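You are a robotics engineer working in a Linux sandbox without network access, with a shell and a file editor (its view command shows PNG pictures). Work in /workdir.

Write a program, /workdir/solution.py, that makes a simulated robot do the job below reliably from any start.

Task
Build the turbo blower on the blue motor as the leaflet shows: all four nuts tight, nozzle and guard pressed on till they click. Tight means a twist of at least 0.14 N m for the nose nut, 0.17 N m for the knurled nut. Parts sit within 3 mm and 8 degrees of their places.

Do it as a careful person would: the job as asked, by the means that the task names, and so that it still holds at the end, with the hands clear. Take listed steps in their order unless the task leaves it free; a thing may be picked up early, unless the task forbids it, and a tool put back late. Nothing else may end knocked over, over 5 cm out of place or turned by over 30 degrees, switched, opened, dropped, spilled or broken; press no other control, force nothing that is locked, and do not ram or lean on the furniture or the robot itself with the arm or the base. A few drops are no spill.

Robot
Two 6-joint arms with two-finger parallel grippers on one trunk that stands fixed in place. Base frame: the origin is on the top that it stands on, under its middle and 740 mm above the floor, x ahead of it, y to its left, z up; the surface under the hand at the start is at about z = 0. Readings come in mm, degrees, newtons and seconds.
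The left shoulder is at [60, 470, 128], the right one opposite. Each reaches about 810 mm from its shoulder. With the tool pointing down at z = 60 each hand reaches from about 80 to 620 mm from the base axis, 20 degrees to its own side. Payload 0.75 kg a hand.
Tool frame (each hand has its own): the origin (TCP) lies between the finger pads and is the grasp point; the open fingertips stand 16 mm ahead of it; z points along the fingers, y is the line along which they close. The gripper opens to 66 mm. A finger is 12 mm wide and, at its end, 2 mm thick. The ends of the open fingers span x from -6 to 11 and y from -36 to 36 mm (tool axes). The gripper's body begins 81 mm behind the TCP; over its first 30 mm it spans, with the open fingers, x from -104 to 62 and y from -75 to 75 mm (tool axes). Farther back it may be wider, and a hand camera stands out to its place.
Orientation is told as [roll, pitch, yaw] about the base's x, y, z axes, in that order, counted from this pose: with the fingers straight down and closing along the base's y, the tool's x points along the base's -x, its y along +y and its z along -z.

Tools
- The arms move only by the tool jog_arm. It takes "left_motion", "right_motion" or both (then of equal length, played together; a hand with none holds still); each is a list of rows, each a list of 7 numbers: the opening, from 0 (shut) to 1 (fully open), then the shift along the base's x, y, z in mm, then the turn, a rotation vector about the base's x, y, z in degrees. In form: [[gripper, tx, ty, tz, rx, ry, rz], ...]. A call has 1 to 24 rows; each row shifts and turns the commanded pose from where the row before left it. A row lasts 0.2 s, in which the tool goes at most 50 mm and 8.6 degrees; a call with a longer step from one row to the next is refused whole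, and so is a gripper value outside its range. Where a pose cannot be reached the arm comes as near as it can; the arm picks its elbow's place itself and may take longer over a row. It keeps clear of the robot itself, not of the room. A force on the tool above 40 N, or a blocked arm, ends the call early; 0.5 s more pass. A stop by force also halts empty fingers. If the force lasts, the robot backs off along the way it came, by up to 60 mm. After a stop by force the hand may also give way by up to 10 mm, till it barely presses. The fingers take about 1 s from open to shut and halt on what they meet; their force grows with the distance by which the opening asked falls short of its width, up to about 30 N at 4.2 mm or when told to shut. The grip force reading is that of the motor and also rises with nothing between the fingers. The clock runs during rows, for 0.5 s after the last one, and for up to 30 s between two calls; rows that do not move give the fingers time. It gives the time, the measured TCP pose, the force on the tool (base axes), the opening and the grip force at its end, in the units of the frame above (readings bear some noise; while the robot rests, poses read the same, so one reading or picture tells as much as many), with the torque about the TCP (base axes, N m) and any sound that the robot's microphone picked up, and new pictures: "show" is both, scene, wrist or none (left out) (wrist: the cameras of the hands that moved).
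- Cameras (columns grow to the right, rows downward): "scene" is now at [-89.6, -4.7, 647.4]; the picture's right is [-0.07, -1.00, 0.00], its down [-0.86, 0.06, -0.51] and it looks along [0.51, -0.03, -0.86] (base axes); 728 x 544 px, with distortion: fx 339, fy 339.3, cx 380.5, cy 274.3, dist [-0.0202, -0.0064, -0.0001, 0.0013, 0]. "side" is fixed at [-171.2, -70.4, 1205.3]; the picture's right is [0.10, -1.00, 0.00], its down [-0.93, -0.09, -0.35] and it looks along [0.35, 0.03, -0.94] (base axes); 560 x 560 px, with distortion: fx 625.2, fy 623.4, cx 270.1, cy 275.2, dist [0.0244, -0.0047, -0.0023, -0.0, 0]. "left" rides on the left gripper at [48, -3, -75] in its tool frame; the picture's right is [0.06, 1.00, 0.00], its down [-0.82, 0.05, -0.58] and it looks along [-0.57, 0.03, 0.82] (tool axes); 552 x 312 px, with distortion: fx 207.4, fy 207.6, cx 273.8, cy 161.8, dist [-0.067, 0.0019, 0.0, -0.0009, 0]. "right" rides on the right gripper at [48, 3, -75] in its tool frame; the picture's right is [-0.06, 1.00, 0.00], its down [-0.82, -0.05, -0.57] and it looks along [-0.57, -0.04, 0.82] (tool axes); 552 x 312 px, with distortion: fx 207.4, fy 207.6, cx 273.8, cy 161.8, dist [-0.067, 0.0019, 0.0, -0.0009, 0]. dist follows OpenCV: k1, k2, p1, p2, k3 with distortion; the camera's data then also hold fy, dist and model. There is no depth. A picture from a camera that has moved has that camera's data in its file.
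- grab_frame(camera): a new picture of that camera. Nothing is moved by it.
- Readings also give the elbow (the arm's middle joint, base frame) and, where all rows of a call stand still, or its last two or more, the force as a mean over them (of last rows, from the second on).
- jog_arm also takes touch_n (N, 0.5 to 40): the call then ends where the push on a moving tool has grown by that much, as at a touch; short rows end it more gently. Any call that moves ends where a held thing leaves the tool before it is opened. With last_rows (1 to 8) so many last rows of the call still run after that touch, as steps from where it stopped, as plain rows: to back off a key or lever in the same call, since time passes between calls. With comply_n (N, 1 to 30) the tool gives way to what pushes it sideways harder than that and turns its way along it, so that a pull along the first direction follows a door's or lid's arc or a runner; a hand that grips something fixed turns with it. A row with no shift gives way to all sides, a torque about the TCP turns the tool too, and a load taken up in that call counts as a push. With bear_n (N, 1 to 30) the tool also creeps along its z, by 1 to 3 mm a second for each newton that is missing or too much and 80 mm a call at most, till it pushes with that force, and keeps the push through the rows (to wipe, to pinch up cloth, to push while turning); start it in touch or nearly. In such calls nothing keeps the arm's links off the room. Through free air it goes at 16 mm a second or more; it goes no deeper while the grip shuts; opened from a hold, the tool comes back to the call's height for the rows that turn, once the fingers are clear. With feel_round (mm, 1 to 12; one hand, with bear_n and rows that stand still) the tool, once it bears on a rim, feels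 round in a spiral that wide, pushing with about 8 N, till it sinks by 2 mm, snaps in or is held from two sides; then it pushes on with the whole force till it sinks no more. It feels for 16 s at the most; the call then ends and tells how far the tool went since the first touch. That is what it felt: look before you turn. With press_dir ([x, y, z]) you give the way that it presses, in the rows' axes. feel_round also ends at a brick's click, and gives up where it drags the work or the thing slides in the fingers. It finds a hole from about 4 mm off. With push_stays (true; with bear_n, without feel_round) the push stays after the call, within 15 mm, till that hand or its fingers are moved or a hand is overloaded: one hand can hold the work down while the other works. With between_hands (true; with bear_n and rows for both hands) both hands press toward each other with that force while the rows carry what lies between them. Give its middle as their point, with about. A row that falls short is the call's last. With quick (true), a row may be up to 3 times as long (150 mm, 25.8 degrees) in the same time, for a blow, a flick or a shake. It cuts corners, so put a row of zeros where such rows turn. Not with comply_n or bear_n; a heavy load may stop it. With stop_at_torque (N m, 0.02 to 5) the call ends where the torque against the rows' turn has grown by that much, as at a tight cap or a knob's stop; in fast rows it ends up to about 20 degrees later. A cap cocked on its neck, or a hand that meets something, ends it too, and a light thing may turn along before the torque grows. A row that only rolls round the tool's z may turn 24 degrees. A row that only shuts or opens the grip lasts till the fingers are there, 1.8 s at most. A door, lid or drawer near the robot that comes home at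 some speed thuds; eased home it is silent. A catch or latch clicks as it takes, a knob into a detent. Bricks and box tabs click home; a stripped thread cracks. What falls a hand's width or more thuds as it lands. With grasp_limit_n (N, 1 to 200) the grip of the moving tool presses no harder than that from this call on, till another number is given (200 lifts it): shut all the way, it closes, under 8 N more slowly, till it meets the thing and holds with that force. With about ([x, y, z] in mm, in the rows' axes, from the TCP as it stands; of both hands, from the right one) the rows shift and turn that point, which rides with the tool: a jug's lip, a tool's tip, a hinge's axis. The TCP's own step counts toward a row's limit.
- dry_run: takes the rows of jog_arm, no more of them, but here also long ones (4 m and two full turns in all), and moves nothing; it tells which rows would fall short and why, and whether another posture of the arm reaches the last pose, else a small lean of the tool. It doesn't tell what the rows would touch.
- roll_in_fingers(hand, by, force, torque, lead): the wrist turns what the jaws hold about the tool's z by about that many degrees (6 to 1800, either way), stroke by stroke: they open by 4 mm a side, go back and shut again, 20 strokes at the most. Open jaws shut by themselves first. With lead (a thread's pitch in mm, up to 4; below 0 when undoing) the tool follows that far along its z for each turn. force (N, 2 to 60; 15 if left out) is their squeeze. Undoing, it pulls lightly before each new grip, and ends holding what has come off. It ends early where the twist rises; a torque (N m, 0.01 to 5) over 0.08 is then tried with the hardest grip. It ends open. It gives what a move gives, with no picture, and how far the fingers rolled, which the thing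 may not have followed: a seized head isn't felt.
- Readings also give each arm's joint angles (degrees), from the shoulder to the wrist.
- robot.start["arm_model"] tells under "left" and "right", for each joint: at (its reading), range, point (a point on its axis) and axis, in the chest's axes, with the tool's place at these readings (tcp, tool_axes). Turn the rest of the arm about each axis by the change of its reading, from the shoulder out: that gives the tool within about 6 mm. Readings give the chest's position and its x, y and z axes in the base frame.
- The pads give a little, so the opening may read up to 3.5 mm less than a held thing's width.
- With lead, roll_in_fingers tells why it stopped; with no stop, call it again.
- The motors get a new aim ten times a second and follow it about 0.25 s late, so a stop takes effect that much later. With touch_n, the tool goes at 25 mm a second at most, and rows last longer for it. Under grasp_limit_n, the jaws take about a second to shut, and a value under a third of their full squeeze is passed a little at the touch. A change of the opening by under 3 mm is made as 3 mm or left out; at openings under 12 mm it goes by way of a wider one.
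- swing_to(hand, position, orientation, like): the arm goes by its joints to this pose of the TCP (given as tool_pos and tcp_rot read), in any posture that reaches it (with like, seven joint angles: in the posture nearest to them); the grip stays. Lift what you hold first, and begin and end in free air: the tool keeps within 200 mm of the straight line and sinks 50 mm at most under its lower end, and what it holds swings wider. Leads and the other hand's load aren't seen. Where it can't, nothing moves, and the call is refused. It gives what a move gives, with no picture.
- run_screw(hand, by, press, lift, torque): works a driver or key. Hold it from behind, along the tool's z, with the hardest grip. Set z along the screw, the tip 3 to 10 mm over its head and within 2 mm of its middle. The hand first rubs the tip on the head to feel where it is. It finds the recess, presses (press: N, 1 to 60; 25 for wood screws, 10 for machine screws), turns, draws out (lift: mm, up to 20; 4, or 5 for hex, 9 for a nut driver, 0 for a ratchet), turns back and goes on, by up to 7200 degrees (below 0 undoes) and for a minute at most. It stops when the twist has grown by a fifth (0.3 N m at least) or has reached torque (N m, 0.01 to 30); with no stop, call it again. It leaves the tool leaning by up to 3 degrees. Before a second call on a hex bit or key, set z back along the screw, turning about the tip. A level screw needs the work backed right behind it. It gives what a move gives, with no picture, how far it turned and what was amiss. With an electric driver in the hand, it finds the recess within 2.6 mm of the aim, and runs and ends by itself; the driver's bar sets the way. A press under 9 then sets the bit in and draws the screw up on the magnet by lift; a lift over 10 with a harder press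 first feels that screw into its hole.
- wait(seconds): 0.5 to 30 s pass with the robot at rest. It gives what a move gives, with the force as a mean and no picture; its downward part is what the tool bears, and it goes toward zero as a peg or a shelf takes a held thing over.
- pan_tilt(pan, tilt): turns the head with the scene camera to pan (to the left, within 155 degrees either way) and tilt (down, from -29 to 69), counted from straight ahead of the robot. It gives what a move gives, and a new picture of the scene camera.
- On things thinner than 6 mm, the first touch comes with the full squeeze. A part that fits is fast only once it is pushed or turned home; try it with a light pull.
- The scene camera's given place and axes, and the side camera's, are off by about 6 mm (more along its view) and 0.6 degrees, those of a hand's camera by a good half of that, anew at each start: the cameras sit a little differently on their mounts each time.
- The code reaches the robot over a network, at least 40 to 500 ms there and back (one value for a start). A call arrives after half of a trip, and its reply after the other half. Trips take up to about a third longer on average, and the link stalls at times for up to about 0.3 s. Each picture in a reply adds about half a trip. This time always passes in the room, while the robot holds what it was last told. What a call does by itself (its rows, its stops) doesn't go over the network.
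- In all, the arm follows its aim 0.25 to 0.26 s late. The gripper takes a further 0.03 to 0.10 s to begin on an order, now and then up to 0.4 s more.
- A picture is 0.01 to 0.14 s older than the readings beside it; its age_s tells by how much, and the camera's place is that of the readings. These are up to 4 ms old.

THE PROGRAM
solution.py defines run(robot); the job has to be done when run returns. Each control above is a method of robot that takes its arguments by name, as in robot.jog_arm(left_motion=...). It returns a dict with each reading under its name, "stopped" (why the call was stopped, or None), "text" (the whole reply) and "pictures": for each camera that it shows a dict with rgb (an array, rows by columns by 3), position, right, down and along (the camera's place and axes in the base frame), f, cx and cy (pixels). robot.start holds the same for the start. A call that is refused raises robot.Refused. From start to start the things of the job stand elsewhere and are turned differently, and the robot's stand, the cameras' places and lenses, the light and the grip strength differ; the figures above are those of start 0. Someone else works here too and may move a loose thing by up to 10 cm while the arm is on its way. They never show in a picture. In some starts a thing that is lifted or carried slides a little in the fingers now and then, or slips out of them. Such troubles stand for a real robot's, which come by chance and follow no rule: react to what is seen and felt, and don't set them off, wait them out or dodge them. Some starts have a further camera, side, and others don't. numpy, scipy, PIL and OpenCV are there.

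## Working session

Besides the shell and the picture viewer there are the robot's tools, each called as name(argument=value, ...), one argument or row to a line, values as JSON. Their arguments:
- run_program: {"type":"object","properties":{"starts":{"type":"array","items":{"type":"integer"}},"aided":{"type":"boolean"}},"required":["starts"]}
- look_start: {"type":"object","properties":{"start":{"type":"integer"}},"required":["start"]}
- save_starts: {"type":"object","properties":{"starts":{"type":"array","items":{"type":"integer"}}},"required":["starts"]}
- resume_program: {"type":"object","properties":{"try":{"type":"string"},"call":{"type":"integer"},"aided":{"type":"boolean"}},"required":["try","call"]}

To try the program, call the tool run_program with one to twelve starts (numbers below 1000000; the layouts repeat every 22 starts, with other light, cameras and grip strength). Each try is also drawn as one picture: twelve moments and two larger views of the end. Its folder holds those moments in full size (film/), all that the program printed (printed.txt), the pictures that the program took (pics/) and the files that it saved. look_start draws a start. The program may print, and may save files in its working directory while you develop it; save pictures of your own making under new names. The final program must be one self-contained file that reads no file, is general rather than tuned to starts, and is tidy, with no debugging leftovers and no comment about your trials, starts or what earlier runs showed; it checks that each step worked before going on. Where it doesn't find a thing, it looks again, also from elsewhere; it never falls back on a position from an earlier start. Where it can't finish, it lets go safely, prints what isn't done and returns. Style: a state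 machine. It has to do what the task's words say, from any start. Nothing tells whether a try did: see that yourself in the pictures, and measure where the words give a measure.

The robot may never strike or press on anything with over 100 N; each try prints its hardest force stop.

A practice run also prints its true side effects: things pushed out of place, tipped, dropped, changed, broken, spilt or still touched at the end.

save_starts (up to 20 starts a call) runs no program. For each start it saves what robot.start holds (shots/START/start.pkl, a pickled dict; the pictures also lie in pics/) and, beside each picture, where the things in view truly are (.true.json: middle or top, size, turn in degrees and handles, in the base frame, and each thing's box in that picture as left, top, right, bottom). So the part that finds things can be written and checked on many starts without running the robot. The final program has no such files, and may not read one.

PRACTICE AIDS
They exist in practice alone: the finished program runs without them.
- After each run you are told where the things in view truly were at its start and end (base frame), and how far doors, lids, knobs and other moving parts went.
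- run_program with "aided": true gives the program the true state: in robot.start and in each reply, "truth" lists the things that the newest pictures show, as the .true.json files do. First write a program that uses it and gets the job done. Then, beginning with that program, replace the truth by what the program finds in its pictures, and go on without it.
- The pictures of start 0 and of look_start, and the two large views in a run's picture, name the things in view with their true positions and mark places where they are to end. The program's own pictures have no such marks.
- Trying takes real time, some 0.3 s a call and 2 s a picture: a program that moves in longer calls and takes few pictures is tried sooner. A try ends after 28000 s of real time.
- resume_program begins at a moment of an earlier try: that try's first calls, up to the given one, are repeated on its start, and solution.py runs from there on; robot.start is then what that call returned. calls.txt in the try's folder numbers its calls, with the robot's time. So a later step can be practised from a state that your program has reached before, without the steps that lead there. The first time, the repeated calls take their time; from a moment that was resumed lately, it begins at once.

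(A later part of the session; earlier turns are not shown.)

```bash
cd /workdir && wc -l src/* && cat src/m_build.py
```

```text
    98 src/a_geom.py
   217 src/b_vision.py
   123 src/c_shapes.py
   119 src/d_parts.py
   272 src/e_arm.py
   168 src/f_room.py
   140 src/g_cal.py
   297 src/h_plan.py
   229 src/j_find.py
   105 src/k_look.py
   587 src/m_build.py
  2355 total
# ---------------------------------------------------------------- the job

State = enum.Enum("State", "SURVEY CALIBRATE NEXT SEARCH APPROACH SHOVE GRASP CARRY SET_DOWN SLOT INSERT TIGHTEN PRESS "
                           "RELEASE CHECK UNSEAT RECOVER GIVE_UP FINISH DONE")
PARKED = {side: pose(DOWN, (290, shoulder[1], 290)) for side, shoulder in SHOULDERS.items()}
HEAD_POSES = ((0, 59), (15, 54), (-15, 54), (0, 66))
VANE_IN = ([(11, 2.5, 8)], [(-2, 0.5, 8)])  # stretches of a vane's way, as arguments of tipped
VANE_HOME = ([(-2, 0, 7, 4), (-2, 0, 7, -4), (-2, 0, 7)], [(-1, -2, 0)], [(-1, -2, 0, 3), (-1, -2, 0, -3), (0, -2, 0)])
STROKE_END, THREAD_TURNS = 160.0, 6
PADS = np.array([1.0, 0, 14])  # the middle of a nut in the tool's frame
MOST_SETBACKS, MOST_TURNS = 8, 90  # for one step: mishaps, and turns of the state machine


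class Builder:
    """The state machine; each state is the method of its name and returns the next state."""

    def __init__(self, robot):
        self.robot = robot
        self.arms = [Arm(robot, side) for side in SHOULDERS]
        self.room = Room()
        self.head_error = np.zeros(3)
        self.state = State.SURVEY
        self.steps, self.filled, self.refuted = list(STEPS), [], []
        self.arm = self.thing = self.choice = self.hold = None
        self.width = self.gripped = self.rise = 0.0
        self.setbacks = self.turns = self.misses = 0
        self.trouble = self.lost_at = None
        self.calibrated = self.secured = False

    def run(self):
        while self.state is not State.DONE:
            self.state = self.advance()

    def advance(self):
        self.turns += 1
        if self.turns == MOST_TURNS and self.steps:
            self.trouble = "it does not get on"
            return State.GIVE_UP
        try:
            return getattr(self, self.state.name.lower())()
        except (Halted, Blocked, self.robot.Refused) as trouble:
            self.setbacks += 1
            self.trouble = str(trouble)
            if self.state is State.FINISH:
                return State.FINISH if self.setbacks < MOST_SETBACKS + 4 else State.DONE
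            if self.state is State.GIVE_UP:
                return State.FINISH
            return State.RECOVER if self.setbacks < MOST_SETBACKS and self.room.leaflet is not None else State.GIVE_UP

    # ------------------------------------------------------------ what the states share

    @property
    def step(self):
        return self.steps[0]

    def planner(self, thing):
        seats = [seat for seat in self.step.seats if not any(seat is taken for taken in self.filled)]
        return Planner(self.arms, self.room, self.step, seats, thing)

    def go(self, arm, tool, opening=None, margin=22.0, look=False):
        """Bring a hand to a pose through free air, the other one out of its way first."""
        for other in self.arms:
            if other is not arm and tool is not PARKED[arm.side]:
                self.park(other)
        if not arm.aim_known:
            arm.fix_aim()
        load = self.thing if self.hold is not None and arm is self.arm else None
        opening = arm.opening if opening is None else opening
        width = arm.width if load else min(arm.width, opening)
        solids, balls = self.room.solids(without=load), hand_balls(width)
        if load:
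            balls = np.concatenate([balls, load_balls(load.kind, self.hold)])
        path = route(arm, solids, arm.solve(tool), balls, width, margin, 18 if load and load.kind is CASING else 40)
        path = np.concatenate([[arm.goal - arm.trim] * (3 if opening < arm.opening - 9 else 1), path, path[-1:]])
        room = np.minimum(gaps(solids, arm.tool_at(path), hand_balls(opening)), base_gap(arm.side, path, opening))
        cramped = np.logical_or.accumulate(room[::-1] < min(10, room[-1] - 1))[::-1]  # the fingers open after the last tight spot
        arm.trim = np.zeros(6)
        return arm.follow(path, openings=np.where(cramped, min(opening, arm.opening), opening), look=look)

    def park(self, arm):
        if remoteness(arm.tool, PARKED[arm.side]) > 60:
            self.go(arm, PARKED[arm.side], FULL_OPENING)

    def head_view(self):
        view = View(self.robot.grab_frame(camera="scene")["pictures"]["scene"])
        view.pose = shift(*self.head_error) @ view.pose
        view.covered = view.cover([hull for arm in self.arms for hull in arm.hulls])
        return view

    def candidates(self):
        """The loose things that are the next part, or else those that may turn out to be it."""
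        kind = self.step.kind
        things = [thing for thing in self.room.loose if all(norm(thing.middle - spot) > 15 for spot in self.refuted)]
        return ([thing for thing in things if thing.kind is kind] or
                [thing for thing in things if thing.kind.paint is kind.paint is Paint.BRASS and thing.clarity < 1.2])

    def height(self):
        """How far the held part is above its seat."""
        return (self.arm.tool @ self.hold)[2, 3] - self.choice.part[2, 3]

    def check_hold(self, view):
        """See how the part sits in the fingers now; return how far it has moved there."""
        if self.arm.width < 0.5 * self.gripped:
            raise Halted("the %s has left the fingers" % self.thing.kind.name)
        before = self.hold
        if view:
            self.hold = inv(view.tool) @ in_hand(view, self.thing.kind, before).pose
        return remoteness(self.hold, before)

    # ------------------------------------------------------------ getting to know the bench

    def survey(self):
        """With the hands out of the picture, find the motor, the leaflet and the rack."""
        for arm in self.arms:
            arm.fix_aim()
            arm.follow(spaced(arm, [arm.joints, arm.solve(PARKED[arm.side])], 40)[1:], rest=2)
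        for pan, tilt in HEAD_POSES:
            view = View(self.robot.pan_tilt(pan=pan, tilt=tilt)["pictures"]["scene"])
            plate = find_plate(view, shift(310, 0, PLATE_HEIGHT), 170)
            self.room.motor = shift(*view.on_level(view.pixels(plate.pose[:3, 3]), PLATE_HEIGHT)[0])
            if plate.share > 0.7 and furnish(self.room, view):
                take_stock(self.room, view)
                return State.CALIBRATE
        self.room.leaflet = None
        raise Blocked("the motor, the rack or the leaflet is not in sight")

    def calibrate(self):
        """Look at the plate from many postures, which tells each arm's errors and shows what lies round the motor."""
        calibration, pictures = Calibration(self.arms, self.room), []
        for arm in self.arms:
            arm.offsets, arm.mount, views = np.zeros(6), arm.nominal_mount, []
            for tool in calibration.viewpoints(arm, 11):
                views.append(self.go(arm, tool, margin=40, look=True))
                pictures.append((arm, arm.reply))
                calibration.add_plate(arm, views[-1])
            calibration.add_fingers(arm, views)
            if calibration.count(arm) < 6:
                raise Blocked("the %s camera does not make out the motor" % arm.side)
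        self.park(self.arms[-1])
        view = self.head_view()
        self.head_error = (self.room.motor - find_plate(view, self.room.motor, 24, (-10, 0, 10)).pose)[:3, 3]
        view.pose = shift(*self.head_error) @ view.pose
        furnish(self.room, view)
        self.room.loose = []
        for view in [view] + [arm.view(reply) for arm, reply in pictures]:
            take_stock(self.room, view)
        self.calibrated = True
        return State.NEXT

    def next(self):
        if not self.steps:
            return State.FINISH
        take_stock(self.room, self.head_view())
        things = self.candidates()
        if not things:
            return State.SEARCH
        self.thing = min(things, key=lambda thing: self.planner(thing).take().cost + 2 * (thing.clarity < 0.25))
        return State.APPROACH

    def search(self):
        """Look for the next part from the head, then with the hands' cameras, first where the head cannot see."""
        for arm in self.arms:
            self.park(arm)
        view = self.head_view()
        take_stock(self.room, view)
        places = grid_of(600, 20) + (0, 0, 10)
        places = places[(places[:, 0] > -60) & (distances(self.room.solids(), places).min(1) > 4)]
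        worths = np.where(sight_gaps(self.room.solids(), places, view.pose[:3, 3]) < 8, 30.0, 1.0)
        if self.lost_at is not None:
            worths *= 1 + 30 * np.exp(-(norm((places - self.lost_at)[:, :2]) / 130) ** 2)
        for _ in range(14):
            if self.candidates():
                return State.NEXT
            spot = lookout(self.arms, self.room, places, worths, (150, 250))
            view = self.go(spot.arm, spot.tool, FULL_OPENING, look=True)
            take_stock(self.room, view)
            if self.lost_at is not None:
                take_stock(self.room, view, PLATE_HEIGHT)
            clear = sight_gaps(self.room.solids(), places, view.pose[:3, 3]) > 5
            worths[clear & view.shows(view.pixels(places)) & (np.abs(view.scale(places) - 2.6) < 2)] *= 0.03
        self.refuted = []
        self.room.loose = [thing for thing in self.room.loose if thing.kind.paint not in GREYS]  # one may be mistaken for it
        self.setbacks += 2
        raise Blocked("the %s is not to be found" % self.step.kind.name)

    # ------------------------------------------------------------ taking a part

    def inspect(self, view):
        """Tell from a close picture what the chosen thing is and just how it lies."""
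        thing = self.thing
        paint = take_stock(self.room, view, thing.level)
        if not view.shows(view.pixels(thing.middle)):
            return False
        kind, fit = examine(view, paint, thing, view.covered if thing.level else view.cover(self.room.screens()))
        if fit.share < (0.3 if kind is GUARD else 0.42) or fit.seen < 0.45:  # nothing else is yellow
            return False
        thing.kind, thing.pose, thing.clarity = kind, fit.pose, max(view.scale(thing.middle), 1.2)
        self.room.loose = [other for other in self.room.loose if other is not thing and not clash(thing, other)] + [thing]
        return True

    def approach(self):
        """Bring a hand before the part and look at it; plan anew if it lies otherwise than was thought."""
        thing = self.thing
        choice = self.planner(thing).take()
        seen = False
        if choice.arm:
            self.arm = choice.arm
            thing.failed_grips.append(choice.tool)  # till the hand has got there
            seen = self.inspect(self.go(choice.arm, choice.tool @ shift(z=-BACK_OFF), opening_for(choice.width), look=True))
            thing.failed_grips.pop()
        if not seen and thing in self.room.loose:
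            points = np.concatenate(thing.hulls)
            spot = lookout([choice.arm] if choice.arm else self.arms, self.room, points, np.ones(len(points)),
                           np.array([100, 150]) + 1.5 * thing.kind.radius, thing)
            seen = self.inspect(self.go(spot.arm, spot.tool, FULL_OPENING, look=True))
            if not seen and thing in self.room.loose:
                self.room.loose.remove(thing)
                self.refuted.append(thing.middle)
        if not seen or thing.kind is not self.step.kind:
            return State.NEXT
        self.choice = self.planner(thing).take()
        if not self.choice.arm or len(thing.failed_grips) > 2:
            return State.SHOVE
        if choice.arm is not self.choice.arm or remoteness(self.choice.tool, choice.tool) > 16:
            return State.APPROACH
        outside = self.choice.tool @ shift(z=-BACK_OFF)
        if remoteness(outside, self.arm.aimed) > 16 or self.arm.opening != opening_for(self.choice.width):
            self.go(self.arm, outside, opening_for(self.choice.width))
        return State.GRASP

    def shove(self):
        """Push a part that cannot be gripped where it lies to a better place."""
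        thing = self.thing
        thing.moves, thing.failed_grips = thing.moves + 1, []
        choice = self.planner(thing).shove()
        if not choice.arm:
            raise Blocked("the %s cannot be gripped where it lies" % thing.kind.name)
        arm, before = choice.arm, thing.middle
        self.arm, move = arm, carry(choice.part, thing.kind.middle) - before
        if self.inspect(self.go(arm, choice.tool @ shift(z=-BACK_OFF), 0, look=True)):
            if norm(thing.middle - before) > 10:
                return State.APPROACH
            choice.tool = shift(*thing.middle - before) @ choice.tool
        arm.slide(choice.tool, 6)
        arm.settle(choice.tool, FINGERTIPS, 2.5, 1.5, tries=3)
        arm.slide(shift(*move + 5 * unit(move)) @ choice.tool, 4)
        thing.pose, thing.clarity = shift(*move) @ thing.pose, 0.2
        arm.slide(shift(*-4 * unit(move)) @ arm.aimed @ shift(z=-BACK_OFF), 8)
        return State.APPROACH

    def grasp(self):
        arm, choice, thing, kind = self.arm, self.choice, self.thing, self.thing.kind
        thing.failed_grips.append(choice.tool)
        near = shift(z=-(kind.height - kind.tips + 6))
        view = arm.slide(choice.tool @ near, look=True, rest=2)
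        fit = sharpen(view, kind, choice.part, 2, view.covered if thing.level else view.cover(self.room.screens()))
        if fit.seen > 0.45 and fit.share < 0.25:
            raise Halted("the %s is no longer there" % kind.name)
        if fit.seen > 0.6 and fit.share > 0.5:
            middle = carry(choice.part, kind.middle)
            moved = shift(*(carry(fit.pose, kind.middle) - middle) * (1, 1, 0))
            turned = pose(rz(turn_vector(fit.pose @ inv(choice.part))[2]), middle) @ shift(*-middle)
            choice.tool, choice.part = moved @ choice.tool, moved @ turned @ choice.part
        arm.settle(choice.tool @ near, FINGERTIPS, 1.8, 4)
        if thing.flat:  # the fingertips have to touch the ground
            for depth in (4, 7, 10):
                arm.slide(shift(z=-depth) @ choice.tool, 4)
                if (arm.tool - arm.aimed)[2, 3] > 2.5:
                    break
        else:
            arm.slide(choice.tool, 6)
            arm.settle(choice.tool, FINGERTIPS, 1.5, 2.0, tries=3)
        arm.grip(0, kind.squeeze)
        if not -6.5 < arm.width - choice.width < 3:
            raise Halted("the fingers have not closed on the %s" % kind.name)
        self.hold, self.width, self.gripped = inv(arm.tool) @ choice.part, choice.width, arm.width
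        self.hold[1, 3] -= carry(self.hold, (kind.tips + 2) * UP)[1]
        lifted = shift(z=5) @ arm.aimed
        arm.slide(lifted, 3, rest=0)
        view = arm.slide(lifted @ shift(z=5 - BACK_OFF), 8, look=True)
< truncated lines 294-302 >
...lf.misses < 2)
        outside = shift(z=18) @ choice.part if choice.seat is None else choice.part @ self.step.lead_in
        if self.check_hold(self.go(self.arm, shift(z=7) @ outside @ inv(self.hold), look=True)) > 6:
            return State.CARRY
        choice.tool = choice.part @ inv(self.hold)
        return State.SET_DOWN if choice.seat is None else State.SLOT if self.thing.kind is VANE else State.INSERT

    def set_down(self):
        arm, choice = self.arm, self.choice
        foot = self.hold[:3, 3]
        arm.slide(shift(z=4) @ choice.tool, 8)
        arm.settle(shift(z=4) @ choice.tool, foot, 2.0, 1.0)
        arm.slide(shift(z=-2) @ choice.tool, 2)
        arm.grip(opening_for(self.width))
        self.thing.pose = shift(*(carry(arm.tool, foot) - choice.part[:3, 3]) * (1, 1, 0)) @ choice.part
        self.thing.moves += 1
        self.hold = None
        arm.slide(arm.aimed @ shift(z=-BACK_OFF), 8)
        return State.APPROACH

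    # ------------------------------------------------------------ fitting it

    def slot(self):
        """Dip a vane's thin end into its slot, slide it to the slot's end, and swing the thick end till it drops in."""
        arm, seat = self.arm, self.choice.part
        self.misses += 1
        for _ in range(3):
            lead_in = seat @ self.step.lead_in @ inv(self.hold)
            arm.slide(lead_in, 5)
            arm.settle(lead_in, carry(self.hold, (-15, 0, 0)), 0.9, 2.5)
            self.guide(seat, VANE_IN)
            drift = carry(inv(self.choice.part) @ arm.tool @ self.hold, (-15, 0, 0))[1]
            self.guide(seat, VANE_HOME)
            if self.height() < 3.2:
                arm.grip(0, LOOSE)
                with contextlib.suppress(Halted):
                    self.guide(seat, [[(0, -5, 0)]])
                return self.leave()
            self.stand_vane()
            seat = seat @ shift(y=-np.clip(0.8 * drift, -2, 2))
        raise Halted("the vane does not go into its slot")

    def guide(self, seat, way):
        for stretch in way:
            self.arm.slide([seat @ tipped(*stop) @ inv(self.hold) for stop in stretch], 2.5)

    def stand_vane(self):
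        """A vane that was pressed may have turned in the fingers; let it stand on the plate beside its slot and take it anew."""
        arm, seat = self.arm, self.choice.part
        self.guide(seat, [[(2, 13, 0), (2, 13, 0, 0, 8)]])
        standing = seat @ tipped(2, SLOT_DEPTH, 0, 0, 8) @ inv(self.hold)
        arm.slide(standing, 2.5)
        arm.grip(self.width + 6)
        arm.settle(standing, FINGERTIPS, 2.5, 1.5, tries=3)
        arm.grip(0, FIRM)
        place = untwist(inv(seat) @ arm.tool @ self.hold) * (1, 1, 0, 0, 0, 1) + (0, 0, SLOT_DEPTH, 0, 0, 0)
        holds = [inv(arm.tool) @ seat @ twist(place) @ shift(back) for back in (0, -2, -4, 2)]
        view = arm.slide(seat @ tipped(2, 15, 0, 0, 8) @ inv(holds[0]), 3, look=True)
        self.hold = max(holds, key=lambda hold: in_hand(view, VANE, hold).share)
        self.check_hold(view)

    def insert(self):
        """Lower a part onto the shaft, a stud or the inlet as far as it goes by itself."""
        arm, step, choice = self.arm, self.step, self.choice
        lead_in = choice.part @ step.lead_in @ inv(self.hold)
        self.misses += 1
        arm.slide(lead_in, 5)
        arm.settle(lead_in, self.hold[:3, 3], 0.7, 3.5)
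        self.lower(max(step.entry - 10, step.stays - 5), 2, max(step.entry - 4, (step.entry + step.stays) / 2))
        if choice.seat[2, 3] < 0:
            above_step = shift(z=SHAFT_STEP - choice.seat[2, 3] + 6) @ choice.tool
            arm.slide(above_step, 6)
            arm.settle(above_step, self.hold[:3, 3], 1.0, 5)
        if step.entry - step.stays > 7:
            self.lower(step.stays - 4, 5, step.stays + 2.8)
        if not step.kind.round and abs(turn_vector(inv(choice.part) @ arm.tool @ self.hold)[2]) > 5:
            raise Halted("the %s is beside the studs" % step.kind.name)
        return self.leave()

    def lower(self, aim, pace, enough):
        """Lower the part toward a height over its seat; if it stays higher than enough, feel for the way in."""
        arm, in_sight = self.arm, self.choice.seat[2, 3] + aim > -RECESS_DEPTH
        self.check_hold(arm.slide(shift(z=aim) @ self.choice.tool, pace, look=in_sight))
        if self.height() > enough:
            self.check_hold(arm.send([arm.row()] * 3, look=in_sight, bear_n=4, feel_round=3, press_dir=[0, 0, -1]))
            if self.height() > enough:
                raise Halted("the %s does not go in" % self.thing.kind.name)
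            self.choice.tool = shift(z=-self.height()) @ arm.tool

    def leave(self):
        """From here on the part counts as being on the motor."""
        step = self.step
        self.rise = np.clip(self.height(), 0, step.stays + 2 * bool(step.pressing))
        self.secured = not (step.needed or step.pressing)
        self.thing.pose, self.hold = self.choice.part, None
        self.room.loose.remove(self.thing)
        self.room.built.append(self.thing)
        return State.TIGHTEN if step.needed else State.RELEASE

    def round_nut(self):
        """The pose, at the wrist's present turn, in which the fingers are on either side of the nut."""
        tool = pose(self.choice.tool[:3, :3])
        tool = tool @ pose(rz(bearing_of((inv(tool) @ self.arm.tool)[:, 0])))
        return shift(*carry(self.choice.part, (self.rise + self.step.kind.tips) * UP) - carry(tool, PADS)) @ tool

    def regrip(self, roll):
        """Let go of the nut, wind the wrist back to this angle and take the nut again."""
        arm, kind = self.arm, self.step.kind
        arm.grip(kind.width + 9)
        if arm.rolled > roll + 1:
            arm.settle(self.round_nut(), PADS, 3, 5, tries=2)
            arm.roll(roll - arm.rolled)
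        arm.settle(self.round_nut(), PADS, 1.6, 2.2, tries=4)
        arm.relax()
        arm.grip(0, FIRM)
        if arm.width < 0.6 * kind.width:
            raise Halted("the %s is not on its thread" % kind.name)

    def wrench(self):
        """Turn on by short steps till the fingers slip on the nut and wander off; return the most twist that was felt."""
        arm, twists = self.arm, []
        start = carry(arm.tool, PADS)
        while len(twists) < 4 and norm(carry(arm.tool, PADS) - start) < 2.5:
            arm.roll(12, 7)
            twists.append(arm.twist)
        return max(twists)

    def tighten(self):
        """Run a nut down by long strokes of the wrist, then wrench it with two grips, or more if they barely show it tight."""
        arm, step = self.arm, self.step
        seated, proof = False, 0.0
        for _ in range(24):
            self.regrip(STROKE_END - 60 if seated else -STROKE_END)
            before = arm.rolled
            if seated:
                felt = self.wrench()
                seated, proof = felt > 0.125, proof + np.clip((felt - step.needed - 0.02) / 0.09, 0, 1)
            else:
                try:
                    arm.roll(STROKE_END - before, 14, stop_at_torque=0.1)
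                except Halted as stop:
                    seated = "torque" in str(stop)
            self.rise = max(self.rise - step.stays / THREAD_TURNS * (arm.rolled - before) / 360, 0)
            if proof > 1.7:
                self.secured, self.rise = True, 0.0
                return State.RELEASE
        raise Halted("the %s does not get tight" % step.kind.name)

    def press(self):
        """Push a part home with the fingers' ends, harder and harder, till it clicks or is down."""
        step = self.step
        opening, height = step.pressing
        choice, tip = presser(self.arms, self.room.solids(self.thing), carry(self.choice.part, height * UP), opening)
        arm = self.arm = choice.arm
        self.go(arm, shift(z=max(step.entry + 12 - height, self.rise + 16)) @ choice.tool, opening, margin=12)
        touching, aside = False, np.zeros(2)
        for force in (8, 13, 18, 24, 30, 38, 46, 55):
            if not touching:
                arm.slide(shift(z=self.rise + 9) @ choice.tool, 6)
                arm.settle(shift(z=self.rise + 9) @ choice.tool, tip, 0.9, 4)
                arm.slide(shift(z=self.rise - 4) @ choice.tool, 3)
            *astray, self.rise = carry(arm.tool - choice.tool, tip)
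            aside = np.clip(aside - np.multiply(astray, norm(astray) > 1), -6, 6)  # straightens a part that is cocked
            try:
                arm.push(shift(*aside, self.rise) @ choice.tool, tip, force)
                self.rise, touching = carry(arm.tool - choice.tool, tip)[2], True
            except Halted:
                arm.fix_aim()
                touching = False
            self.secured = self.clicked() if step.clicks else force > 20 and (step.kind is VANE or self.rise < force / 30 - 0.2)
            if self.secured:
                self.rise = 0.0
                return State.RELEASE
        raise Halted("the %s does not go home" % step.kind.name)

    def clicked(self):
        return any(arm.snapped for arm in self.arms)

    def release(self):
        """Let go, and draw the hand up till it is clear of the part."""
        arm, step = self.arm, self.step
        if arm.opening == 0:
            arm.grip(min(self.width + 8, FULL_OPENING), FIRM)
        top = self.choice.part[2, 3] + max(step.kind.height + self.rise, step.entry) + 14
        arm.slide(shift(z=max(top - carry(arm.aimed, FINGERTIPS)[2], 10)) @ arm.aimed, 8, rest=0)
        self.secured |= step.clicks and self.clicked()
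        return State.CHECK

    def views_of_seat(self, seat):
        """Pictures of the part on the motor, from where the hand is and from elsewhere; of a vane only from its side."""
        kind = self.step.kind
        if kind is not VANE:
            yield self.arm.look()
        points = np.maximum(carry(seat, kind.points), (-np.inf, -np.inf, PLATE_HEIGHT + 4))
        for arm in sorted(self.arms, key=lambda arm: arm is not self.arm):
            with contextlib.suppress(Blocked):
                spot = lookout([arm], self.room, points, np.ones(len(points)), np.array([100, 150]) + kind.radius, self.thing,
                               seat[:3, 1] * (kind is VANE))
                yield self.go(arm, spot.tool, FULL_OPENING, look=True)

    def check(self):
        """See that the part sits where it belongs; then fasten it, or go on to the next."""
        step, thing = self.step, self.thing
        seat = shift(z=self.rise * (step.kind is not VANE)) @ self.choice.part
        fits = (on_motor(view, step.kind, seat) for view in self.views_of_seat(seat))
        least = 0.4 if self.lost_at is None or step.kind.paint not in GREYS else 0.68  # a grey part may be mistaken
        fit = next((fit for fit in fits if fit.share > least and fit.seen > 0.5), None)
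        if not fit:
            self.room.built.remove(thing)
            self.lost_at, self.thing = thing.middle, None
            raise Halted("the %s is not in its seat" % step.kind.name)
        if step.kind is VANE:
            pressed, tilt = self.secured, abs(turn_vector(inv(seat) @ fit.pose)[1])
            self.rise = max((carry(fit.pose, VANE.middle) - thing.middle)[2] + 1, 0)
            self.secured = self.rise < 3.5 and tilt < 4.5
            if not self.secured and (pressed or tilt > 11 or self.rise > 5.5):
                return State.UNSEAT
        if not self.secured and step.pressing:
            return State.PRESS
        if not self.secured:
            self.go(self.arm, shift(z=step.kind.height + 20) @ self.choice.tool, step.kind.width + 9)
            self.arm.slide(shift(z=self.rise + 3) @ self.choice.tool, 6)
            return State.TIGHTEN
        self.filled.append(self.choice.seat)
        self.steps.pop(0)
        self.setbacks = self.turns = 0
        self.refuted, self.lost_at, self.thing = [], None, None
        for arm in self.arms:
            arm.snapped = False
        return State.NEXT

    # ------------------------------------------------------------ mishaps, and the end

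    def unseat(self):
        """Take a vane that is wedged in its slot out again."""
        arm, choice = self.choice.arm, self.choice
        self.arm, tool = arm, shift(z=self.rise - 1) @ choice.tool
        self.go(arm, shift(z=28) @ tool, opening_for(self.width), margin=12)
        for height in (17, 0):
            arm.slide(shift(z=height) @ tool, 6)
            arm.settle(shift(z=height) @ tool, FINGERTIPS, 1.8, 2 + height / 8, tries=3)
        arm.grip(0, FIRM)
        self.room.built.remove(self.thing)
        self.room.loose.append(self.thing)
        self.hold = inv(choice.tool) @ choice.part
        self.stand_vane()
        return State.SLOT

    def recover(self):
        """Draw back from whatever went wrong, with the part if it is still in the fingers."""
        if not self.calibrated:
            return State.CALIBRATE
        arm = self.arm
        if arm is None or self.thing is None:
            return State.NEXT
        arm.fix_aim()
        if self.hold is not None:
            arm.grip(0, self.step.kind.squeeze)
            if arm.width < 0.5 * self.gripped:
                self.lost_at = (arm.tool @ self.hold)[:3, 3]
                if self.choice.seat is not None and norm((self.lost_at - self.choice.part[:3, 3])[:2]) < 15:
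                    self.leave()  # it may have dropped into its seat
                else:
                    self.room.loose.remove(self.thing)
                self.hold = None
        if self.thing in self.room.built:
            return State.RELEASE
        if self.hold is None and arm.opening == 0:
            arm.grip(opening_for(self.thing.kind.width))
        tips = carry(arm.tool, FINGERTIPS)
        if norm((tips - self.room.motor[:3, 3])[:2]) < (PLATE_RADIUS if tips[2] > PLATE_HEIGHT else RECESS_RADIUS):
            clear = self.room.motor[2, 3] + self.step.seats[0][2, 3] + self.step.entry + self.step.kind.height + 12
            arm.slide(shift(z=max(clear - tips[2], 5)) @ arm.aimed, 5)
        elif tips[2] < 60:
            arm.slide(arm.aimed @ shift(z=-40), 6)
        return State.NEXT if self.hold is None else State.CARRY

    def give_up(self):
        """Put down what is held, and say what is left to do."""
        left = collections.Counter(step.kind.name for step in self.steps)
        print("Not finished (%s). Not fitted: %s." % (self.trouble, ", ".join("%d %s" % (n, name) for name, n in left.items())))
        self.turns = MOST_TURNS
        if self.thing is not None:
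            self.recover()
        if self.hold is not None:
            self.choice = self.planner(self.thing).put(self.arm, self.hold, self.width, False)
            self.go(self.arm, shift(z=25) @ self.choice.tool)
            self.set_down()
        return State.FINISH

    def finish(self):
        if self.room.leaflet is not None:
            for arm in self.arms:
                self.park(arm)
        return State.DONE


def run(robot):
    Builder(robot).run()
```

```bash
cd /workdir && cat src/e_arm.py
```

```text
# ---------------------------------------------------------------- an arm

SHOULDERS = {"left": np.array([60.0, 470.0, 128.0]), "right": np.array([60.0, -470.0, 128.0])}
MIRROR = {"left": np.array([-1, 1, 1, -1, 1, -1]), "right": np.ones(6)}
UPPER_ARM, FOREARM, HAND = np.array([60.0, 0.0, 300.0]), 300.0, 199.7
JOINT_LOW, JOINT_HIGH = np.array([-120, -85, 25, -120, 15, -166]), np.array([120, 66, 166, 120, 117, 166])
FRICTION = np.array([0.12, 0.5, 0.4, 0.1, 0.2, 0.16])  # degrees by which each joint trails its aim
TURNAROUND = np.array([0.05, 0.1, 0.15, 0.1, 0.1, 0.1])  # travel over which that allowance changes sides
LOAD_FRICTION, SAG = np.array([(0, 1.15, 0, 0, 0, 0), (0, 2.72, 1.2, 0, 0, 0)])  # degrees for each metre of lever
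STIFFNESS = np.array([4.5, 4.5, 10, 1, 1, 1])  # N m for each degree off the aim
FULL_OPENING = 66.0
FINGERTIPS = np.array([3, 0, 14.0])  # in the tool's frame
BASE_BALLS = np.array([(39, 25, -71, 65), (39, -25, -71, 65), (-16, 46, -65, 59), (-16, -46, -65, 59)])  # from the shoulder
SHIELD_BALLS = np.array([(3, 0, 5.5, 17), (-2, 2, -35, 31), (-1, 2.5, -61, 41),  # of the hand; these part with the fingers
                        (-3.5, 67.5, -112, 30), (66, 0, -111, 11), (-108, 26, -116, 9)])
FINGER_LINES = np.array([(8.51, 0.11, 16), (-1.64, -0.08, 16), (-18.31, 4.56, -30), (13.21, 13.67, -10.32)])


def about(axis, angles):
    return Rotation.from_rotvec(np.multiply.outer(angles, np.eye(3)[axis]), degrees=True).as_matrix()


def chain(side, joints):
    """The elbow, the wrist and the tool's pose at these joint angles (one set or many)."""
    q = np.moveaxis(joints * MIRROR[side], -1, 0)
    upper = about(2, q[0]) @ about(1, q[1])
    fore = upper @ about(1, q[2])
    tool = np.zeros((*fore.shape[:-2], 4, 4))
    tool[..., :3, :3] = fore @ about(2, q[3]) @ about(1, q[4]) @ about(2, q[5])
    elbow = SHOULDERS[side] + upper @ UPPER_ARM
    wrist = elbow + FOREARM * fore[..., 2]
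    tool[..., :3, 3], tool[..., 3, 3] = wrist + HAND * tool[..., :3, 2], 1
    return elbow, wrist, tool


def forward(side, joints):
    return chain(side, joints)[2]


def inverse(side, tool):
    """Joint angles with the elbow up; for a pose that is too far, those of the stretched arm."""
    wrist = tool[..., :3, 3] - HAND * tool[..., :3, 2] - SHOULDERS[side]
    upper, crank = norm(UPPER_ARM), np.arctan2(UPPER_ARM[0], UPPER_ARM[2])
    bend = np.arccos(np.clip((norm(wrist) ** 2 - upper ** 2 - FOREARM ** 2) / (2 * upper * FOREARM), -1, 1))
    waist = np.degrees(np.arctan2(wrist[..., 1], wrist[..., 0]))
    shoulder = np.degrees(np.arctan2(norm(wrist[..., :2]), wrist[..., 2]) - crank
                          - np.arctan2(FOREARM * np.sin(bend), upper + FOREARM * np.cos(bend)))
    elbow = np.degrees(bend + crank)
    m = np.swapaxes(about(2, waist) @ about(1, shoulder + elbow), -1, -2) @ tool[..., :3, :3]
    hand = np.degrees([np.arctan2(m[..., 1, 2], m[..., 0, 2]), np.arccos(np.clip(m[..., 2, 2], -1, 1)),
                       np.arctan2(m[..., 2, 1], -m[..., 2, 0])])
    return np.stack([waist, shoulder, elbow, *hand], -1) * MIRROR[side]


def base_gap(side, joints, opening):
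    """How much nearer to the arm's own base the robot would let the hand come: it keeps these two sets of balls apart."""
    tool = forward(side, joints)
    base = (SHOULDERS[side] + BASE_BALLS[:, :3] - tool[..., None, :3, 3]) @ tool[..., :3, :3]
    base[..., 1] = np.abs(base[..., 1])
    hand = SHIELD_BALLS[:, :3] + np.outer((1, 1, 1, 0, 0, 0), (0, opening / 2, 0))
    return (norm(base[..., None, :] - hand) - SHIELD_BALLS[:, 3] - BASE_BALLS[:, 3:]).min((-1, -2))


def finger_edges(width):
    """The outline of both fingers as the hand's camera sees it, in the tool's frame."""
    parts = []
    for flip in (np.array([1, 1, 1]), np.array([1, -1, 1])):
        near, far, far_root, near_root = (FINGER_LINES + (0, width / 2, 0)) * flip
        parts += [Edges.line(far, far + 0.75 * (far_root - far), (-1, -1, 0) * flip, DARK, 1.5),
                  Edges.line(near, near_root, flip, DARK, 1.8), Edges.line(near, far, (0, -1, 1) * flip, DARK, 2.0)]
    return Edges.join(parts)


def finger_hulls(width):
    near, far, far_root, near_root = FINGER_LINES + (0, width / 2, 0)
    corners = np.array([near, far, far + 1.9 * (far_root - far), near + 2.4 * (near_root - near),
                        (30, width / 2 + 28, -50), (-30, width / 2 + 28, -70)])
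    return [corners, corners * (1, -1, 1)]


class Halted(Exception):
    """A move ended early."""


class Arm:
    """One arm. Poses are true ones: the readings, corrected by the joints' zero errors once those are known."""

    def __init__(self, robot, side):
        self.robot, self.side = robot, side
        self.offsets = np.zeros(6)
        self.lean, self.trim = np.zeros(6), np.zeros(6)
        self.snapped = False
        self.read(robot.start)
        self.nominal_mount = inv(self.reading) @ View(robot.start["pictures"][side]).pose
        self.mount = self.nominal_mount
        self.opening = FULL_OPENING
        self.squeeze = None
        self.aim, self.goal, self.aim_known = self.reading, self.joints, False
        self.first_view = self.view(robot.start)

    def read(self, reply):
        roll, pitch, yaw = reply[self.side + "_tcp_rot"]
        self.reading = pose(rz(yaw) @ ry(pitch) @ rx(roll) @ DOWN, reply[self.side + "_tool_pos"])
        self.joints = inverse(self.side, self.reading)
        self.width = reply[self.side + "_gripper_width"]
        self.reply = reply
        self.snapped |= "snap" in str(reply.get("heard")) or "click" in str(reply.get("heard"))

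    @property
    def tool(self):
        return self.tool_at(self.joints)

    @property
    def aimed(self):
        """The pose that the arm was last sent to."""
        return self.tool_at(self.goal - self.trim)

    @property
    def hulls(self):
        elbow, wrist, tool = chain(self.side, self.joints + self.offsets)
        cube = block(*[(-42, 42)] * 3)
        hand = carry(tool, np.concatenate([block((-20, 20), (-50, 50), (20,)), block((-115, 65), (-82, 82), (-70, -135))]))
        return [np.concatenate(ends) for ends in ((cube + SHOULDERS[self.side], cube + elbow), (cube + elbow, cube + wrist),
                                                  (cube + wrist, hand))]

    def tool_at(self, joints):
        return forward(self.side, joints + self.offsets)

    def solve(self, tools):
        return inverse(self.side, tools) - self.offsets

    def strain(self, tools, opening=FULL_OPENING):
        """How awkward each pose is for the arm: 0 for an easy one, infinite for one that it cannot take."""
        joints = self.solve(tools)
        room = np.minimum(joints - JOINT_LOW, JOINT_HIGH - joints)
        room[..., 2] = np.minimum(room[..., 2], joints[..., 2] + self.offsets[2] - JOINT_LOW[2])
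        room = np.concatenate([room, base_gap(self.side, joints, opening)[..., None]], -1)
        near_limit = np.clip(1 - room / (10, 8, 22, 40, 12, 16, 20), 0, 1)
        return np.where((room > 0).all(-1), near_limit ** 2 @ (1, 1, 2, 1, 1, 1, 8), np.inf)

    def aim_for(self, joints):
        """The pose to command so that the soft joints come to rest at these angles, coming from the last goal."""
        self.lean = np.clip(self.lean + (joints - self.goal) / TURNAROUND, -1, 1)
        self.goal = joints
        elbow, _, tool = chain(self.side, joints)
        reach = [norm((point - SHOULDERS[self.side])[:2]) for point in (tool[:3, 3], elbow)]
        levers = np.array([0, reach[0], reach[0] - np.sign(joints[1] + 11.3) * reach[1], 0, 0, 0]) / 1000
        return forward(self.side, joints + (FRICTION + LOAD_FRICTION * levers) * self.lean - SAG * levers)

    def row(self, step=np.zeros(6)):
        return [float(np.clip((self.opening + 0.8) / 67.3, 0, 1)) if 0 < self.opening < 65 else float(self.opening > 0),
                *map(float, step)]

    def send(self, rows, look=False, **options):
        """Play rows; if they end early or the robot moves the aim itself, start afresh from the measured pose."""
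        if self.squeeze:
            options["grasp_limit_n"], self.squeeze = self.squeeze, None
        while rows:
            now, rows = rows[:24], rows[24:]
            self.read(self.robot.jog_arm(**{self.side + "_motion": now}, **options,
                                         show="wrist" if look and not rows else "none"))
            reason = self.reply["stopped"] or ("out of reach" if "out of reach" in self.reply["text"] else None)
            if reason or "bear_n" in options:
                self.forget_aim()
            if reason and "feel_round" not in options:
                raise Halted(reason)
        return self.view(self.reply) if look else None

    def forget_aim(self):
        self.aim, self.goal, self.aim_known = self.reading, self.joints, False
        self.lean, self.trim = np.zeros(6), np.zeros(6)

    def fix_aim(self):
        """In free air, give the arm an absolute aim, so that it is known again."""
        self.aim = self.aim_for(self.joints)
        yaw, pitch, roll = Rotation.from_matrix(self.aim[:3, :3] @ DOWN).as_euler("ZYX", degrees=True)
        self.read(self.robot.swing_to(hand=self.side, position=self.aim[:3, 3].tolist(),
                                      orientation=[float(roll), float(pitch), float(yaw)],
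                                      like=list(self.reply[self.side + "_joint angles"])))
        self.aim_known = True

    def follow(self, path, rest=1, openings=None, **options):
        """Go through these joint angles, one to a row."""
        rows = []
        for joints, self.opening in zip(path, [self.opening] * len(path) if openings is None else openings):
            aim = self.aim_for(joints)
            step = np.r_[aim[:3, 3] - self.aim[:3, 3], turn_vector(aim[:3, :3] @ self.aim[:3, :3].T)]
            count = int(max(norm(step[:3]) / 49, norm(step[3:]) / 8.5)) + 1
            rows += [self.row(step / count)] * count
            self.aim = aim
        return self.send(rows + [self.row()] * rest, **options)

    def slide(self, stops, pace=12.0, **options):
        """Go straight to a pose nearby, or through several, by pace mm a row, keeping the trim that settle has found."""
        tools = [self.aimed]
        for stop in np.reshape(stops, (-1, 4, 4)):
            start, step = tools[-1], untwist(inv(tools[-1]) @ stop)
            count = int(max(norm(step[:3]) / pace, norm(step[3:]) / 5)) + 1
            tools += [start @ twist(step * (i + 1) / count) for i in range(count)]
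        return self.follow(self.solve(np.array(tools[1:])) + self.trim, **options)

    def settle(self, tool, point, across, along=1.0, tries=6):
        """Nudge the arm till a point of the tool's frame is where that pose puts it, across and along the vertical."""
        for attempt in range(tries + 1):
            miss = carry(tool, point) - carry(self.tool, point)
            askew = norm(turn_vector(inv(self.tool) @ tool)) > 1.4
            if (norm(miss[:2]) < across and abs(miss[2]) < along and not askew) or attempt == tries:
                return miss
            if attempt and norm(miss) > 12:
                raise Halted("the %s arm does not come to its aim" % self.side)
            miss[2] *= abs(miss[2]) > 0.7 * along
            change = self.sparing_the_shoulder(tool if askew else shift(*miss) @ self.tool, point)
            if norm(turn_vector(inv(self.tool_at(self.joints + change)) @ tool)) > 1.2:
                change = self.solve(tool) - self.joints
            self.trim = self.trim + change
            self.follow([self.goal + change])

    def sparing_the_shoulder(self, tool, point):
        """How the other joints can bring a point of the tool to its place, at the price of a slight lean; the shoulder sticks."""
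        def errors(change):
            reached = self.tool_at(self.joints + np.insert(change, 1, 0))
            return np.r_[5 * carry(reached - tool, point), turn_vector(inv(reached) @ tool)]
        return np.insert(least_squares(errors, np.zeros(5), 2), 1, 0)

    def push(self, tool, point, force):
        """Aim so far beyond a pose in touch that the soft joints keep to it while a point of the tool pushes down."""
        joints = self.solve(tool) + self.trim
        heights = placed(self.tool_at(joints + 0.01 * np.eye(7, 6)), point[None])[:, 0, 2] / 1000
        torques = -force * (heights[:6] - heights[6]) / np.radians(0.01)
        self.follow(np.linspace(self.goal, joints + torques / STIFFNESS, 3)[1:], rest=4)

    def relax(self):
        """Aim at the place where the arm is, so that it does not creep on."""
        if self.lean[:5].any() or self.trim.any():
            self.goal, self.lean, self.trim = self.joints, np.zeros(6), np.zeros(6)
            self.follow([self.joints], rest=0)

    def roll(self, angle, pace=23.0, **options):
        """Turn the last joint alone, about the tool's z."""
        count = int(abs(angle) / pace) + 1
        rows = [self.row(np.r_[0, 0, 0, self.aim[:3, 2] * angle / count])] * count
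        self.aim = self.aim @ pose(rz(angle))
        self.goal = self.goal + np.eye(6)[5] * angle * MIRROR[self.side]
        return self.send(rows + [self.row()], **options)

    @property
    def rolled(self):
        return self.goal[5] * MIRROR[self.side][5]

    @property
    def twist(self):
        """The torque that works against a roll about the tool's z."""
        return float(-self.reading[:3, 2] @ self.reply[self.side + "_torque"])

    def grip(self, opening, squeeze=None, **options):
        if not self.aim_known:
            self.fix_aim()
        self.opening, self.squeeze = opening, squeeze
        return self.send([self.row()] * 3, **options)

    def view(self, reply):
        view = View(reply["pictures"][self.side])
        view.joints = inverse(self.side, view.pose @ inv(self.nominal_mount))
        view.tool = self.tool_at(view.joints)
        view.pose = view.tool @ self.mount
        view.covered = view.cover([carry(view.tool, hull) for hull in finger_hulls(self.width)], 3)
        return view

    def look(self):
        return self.send([self.row()], look=True)
```

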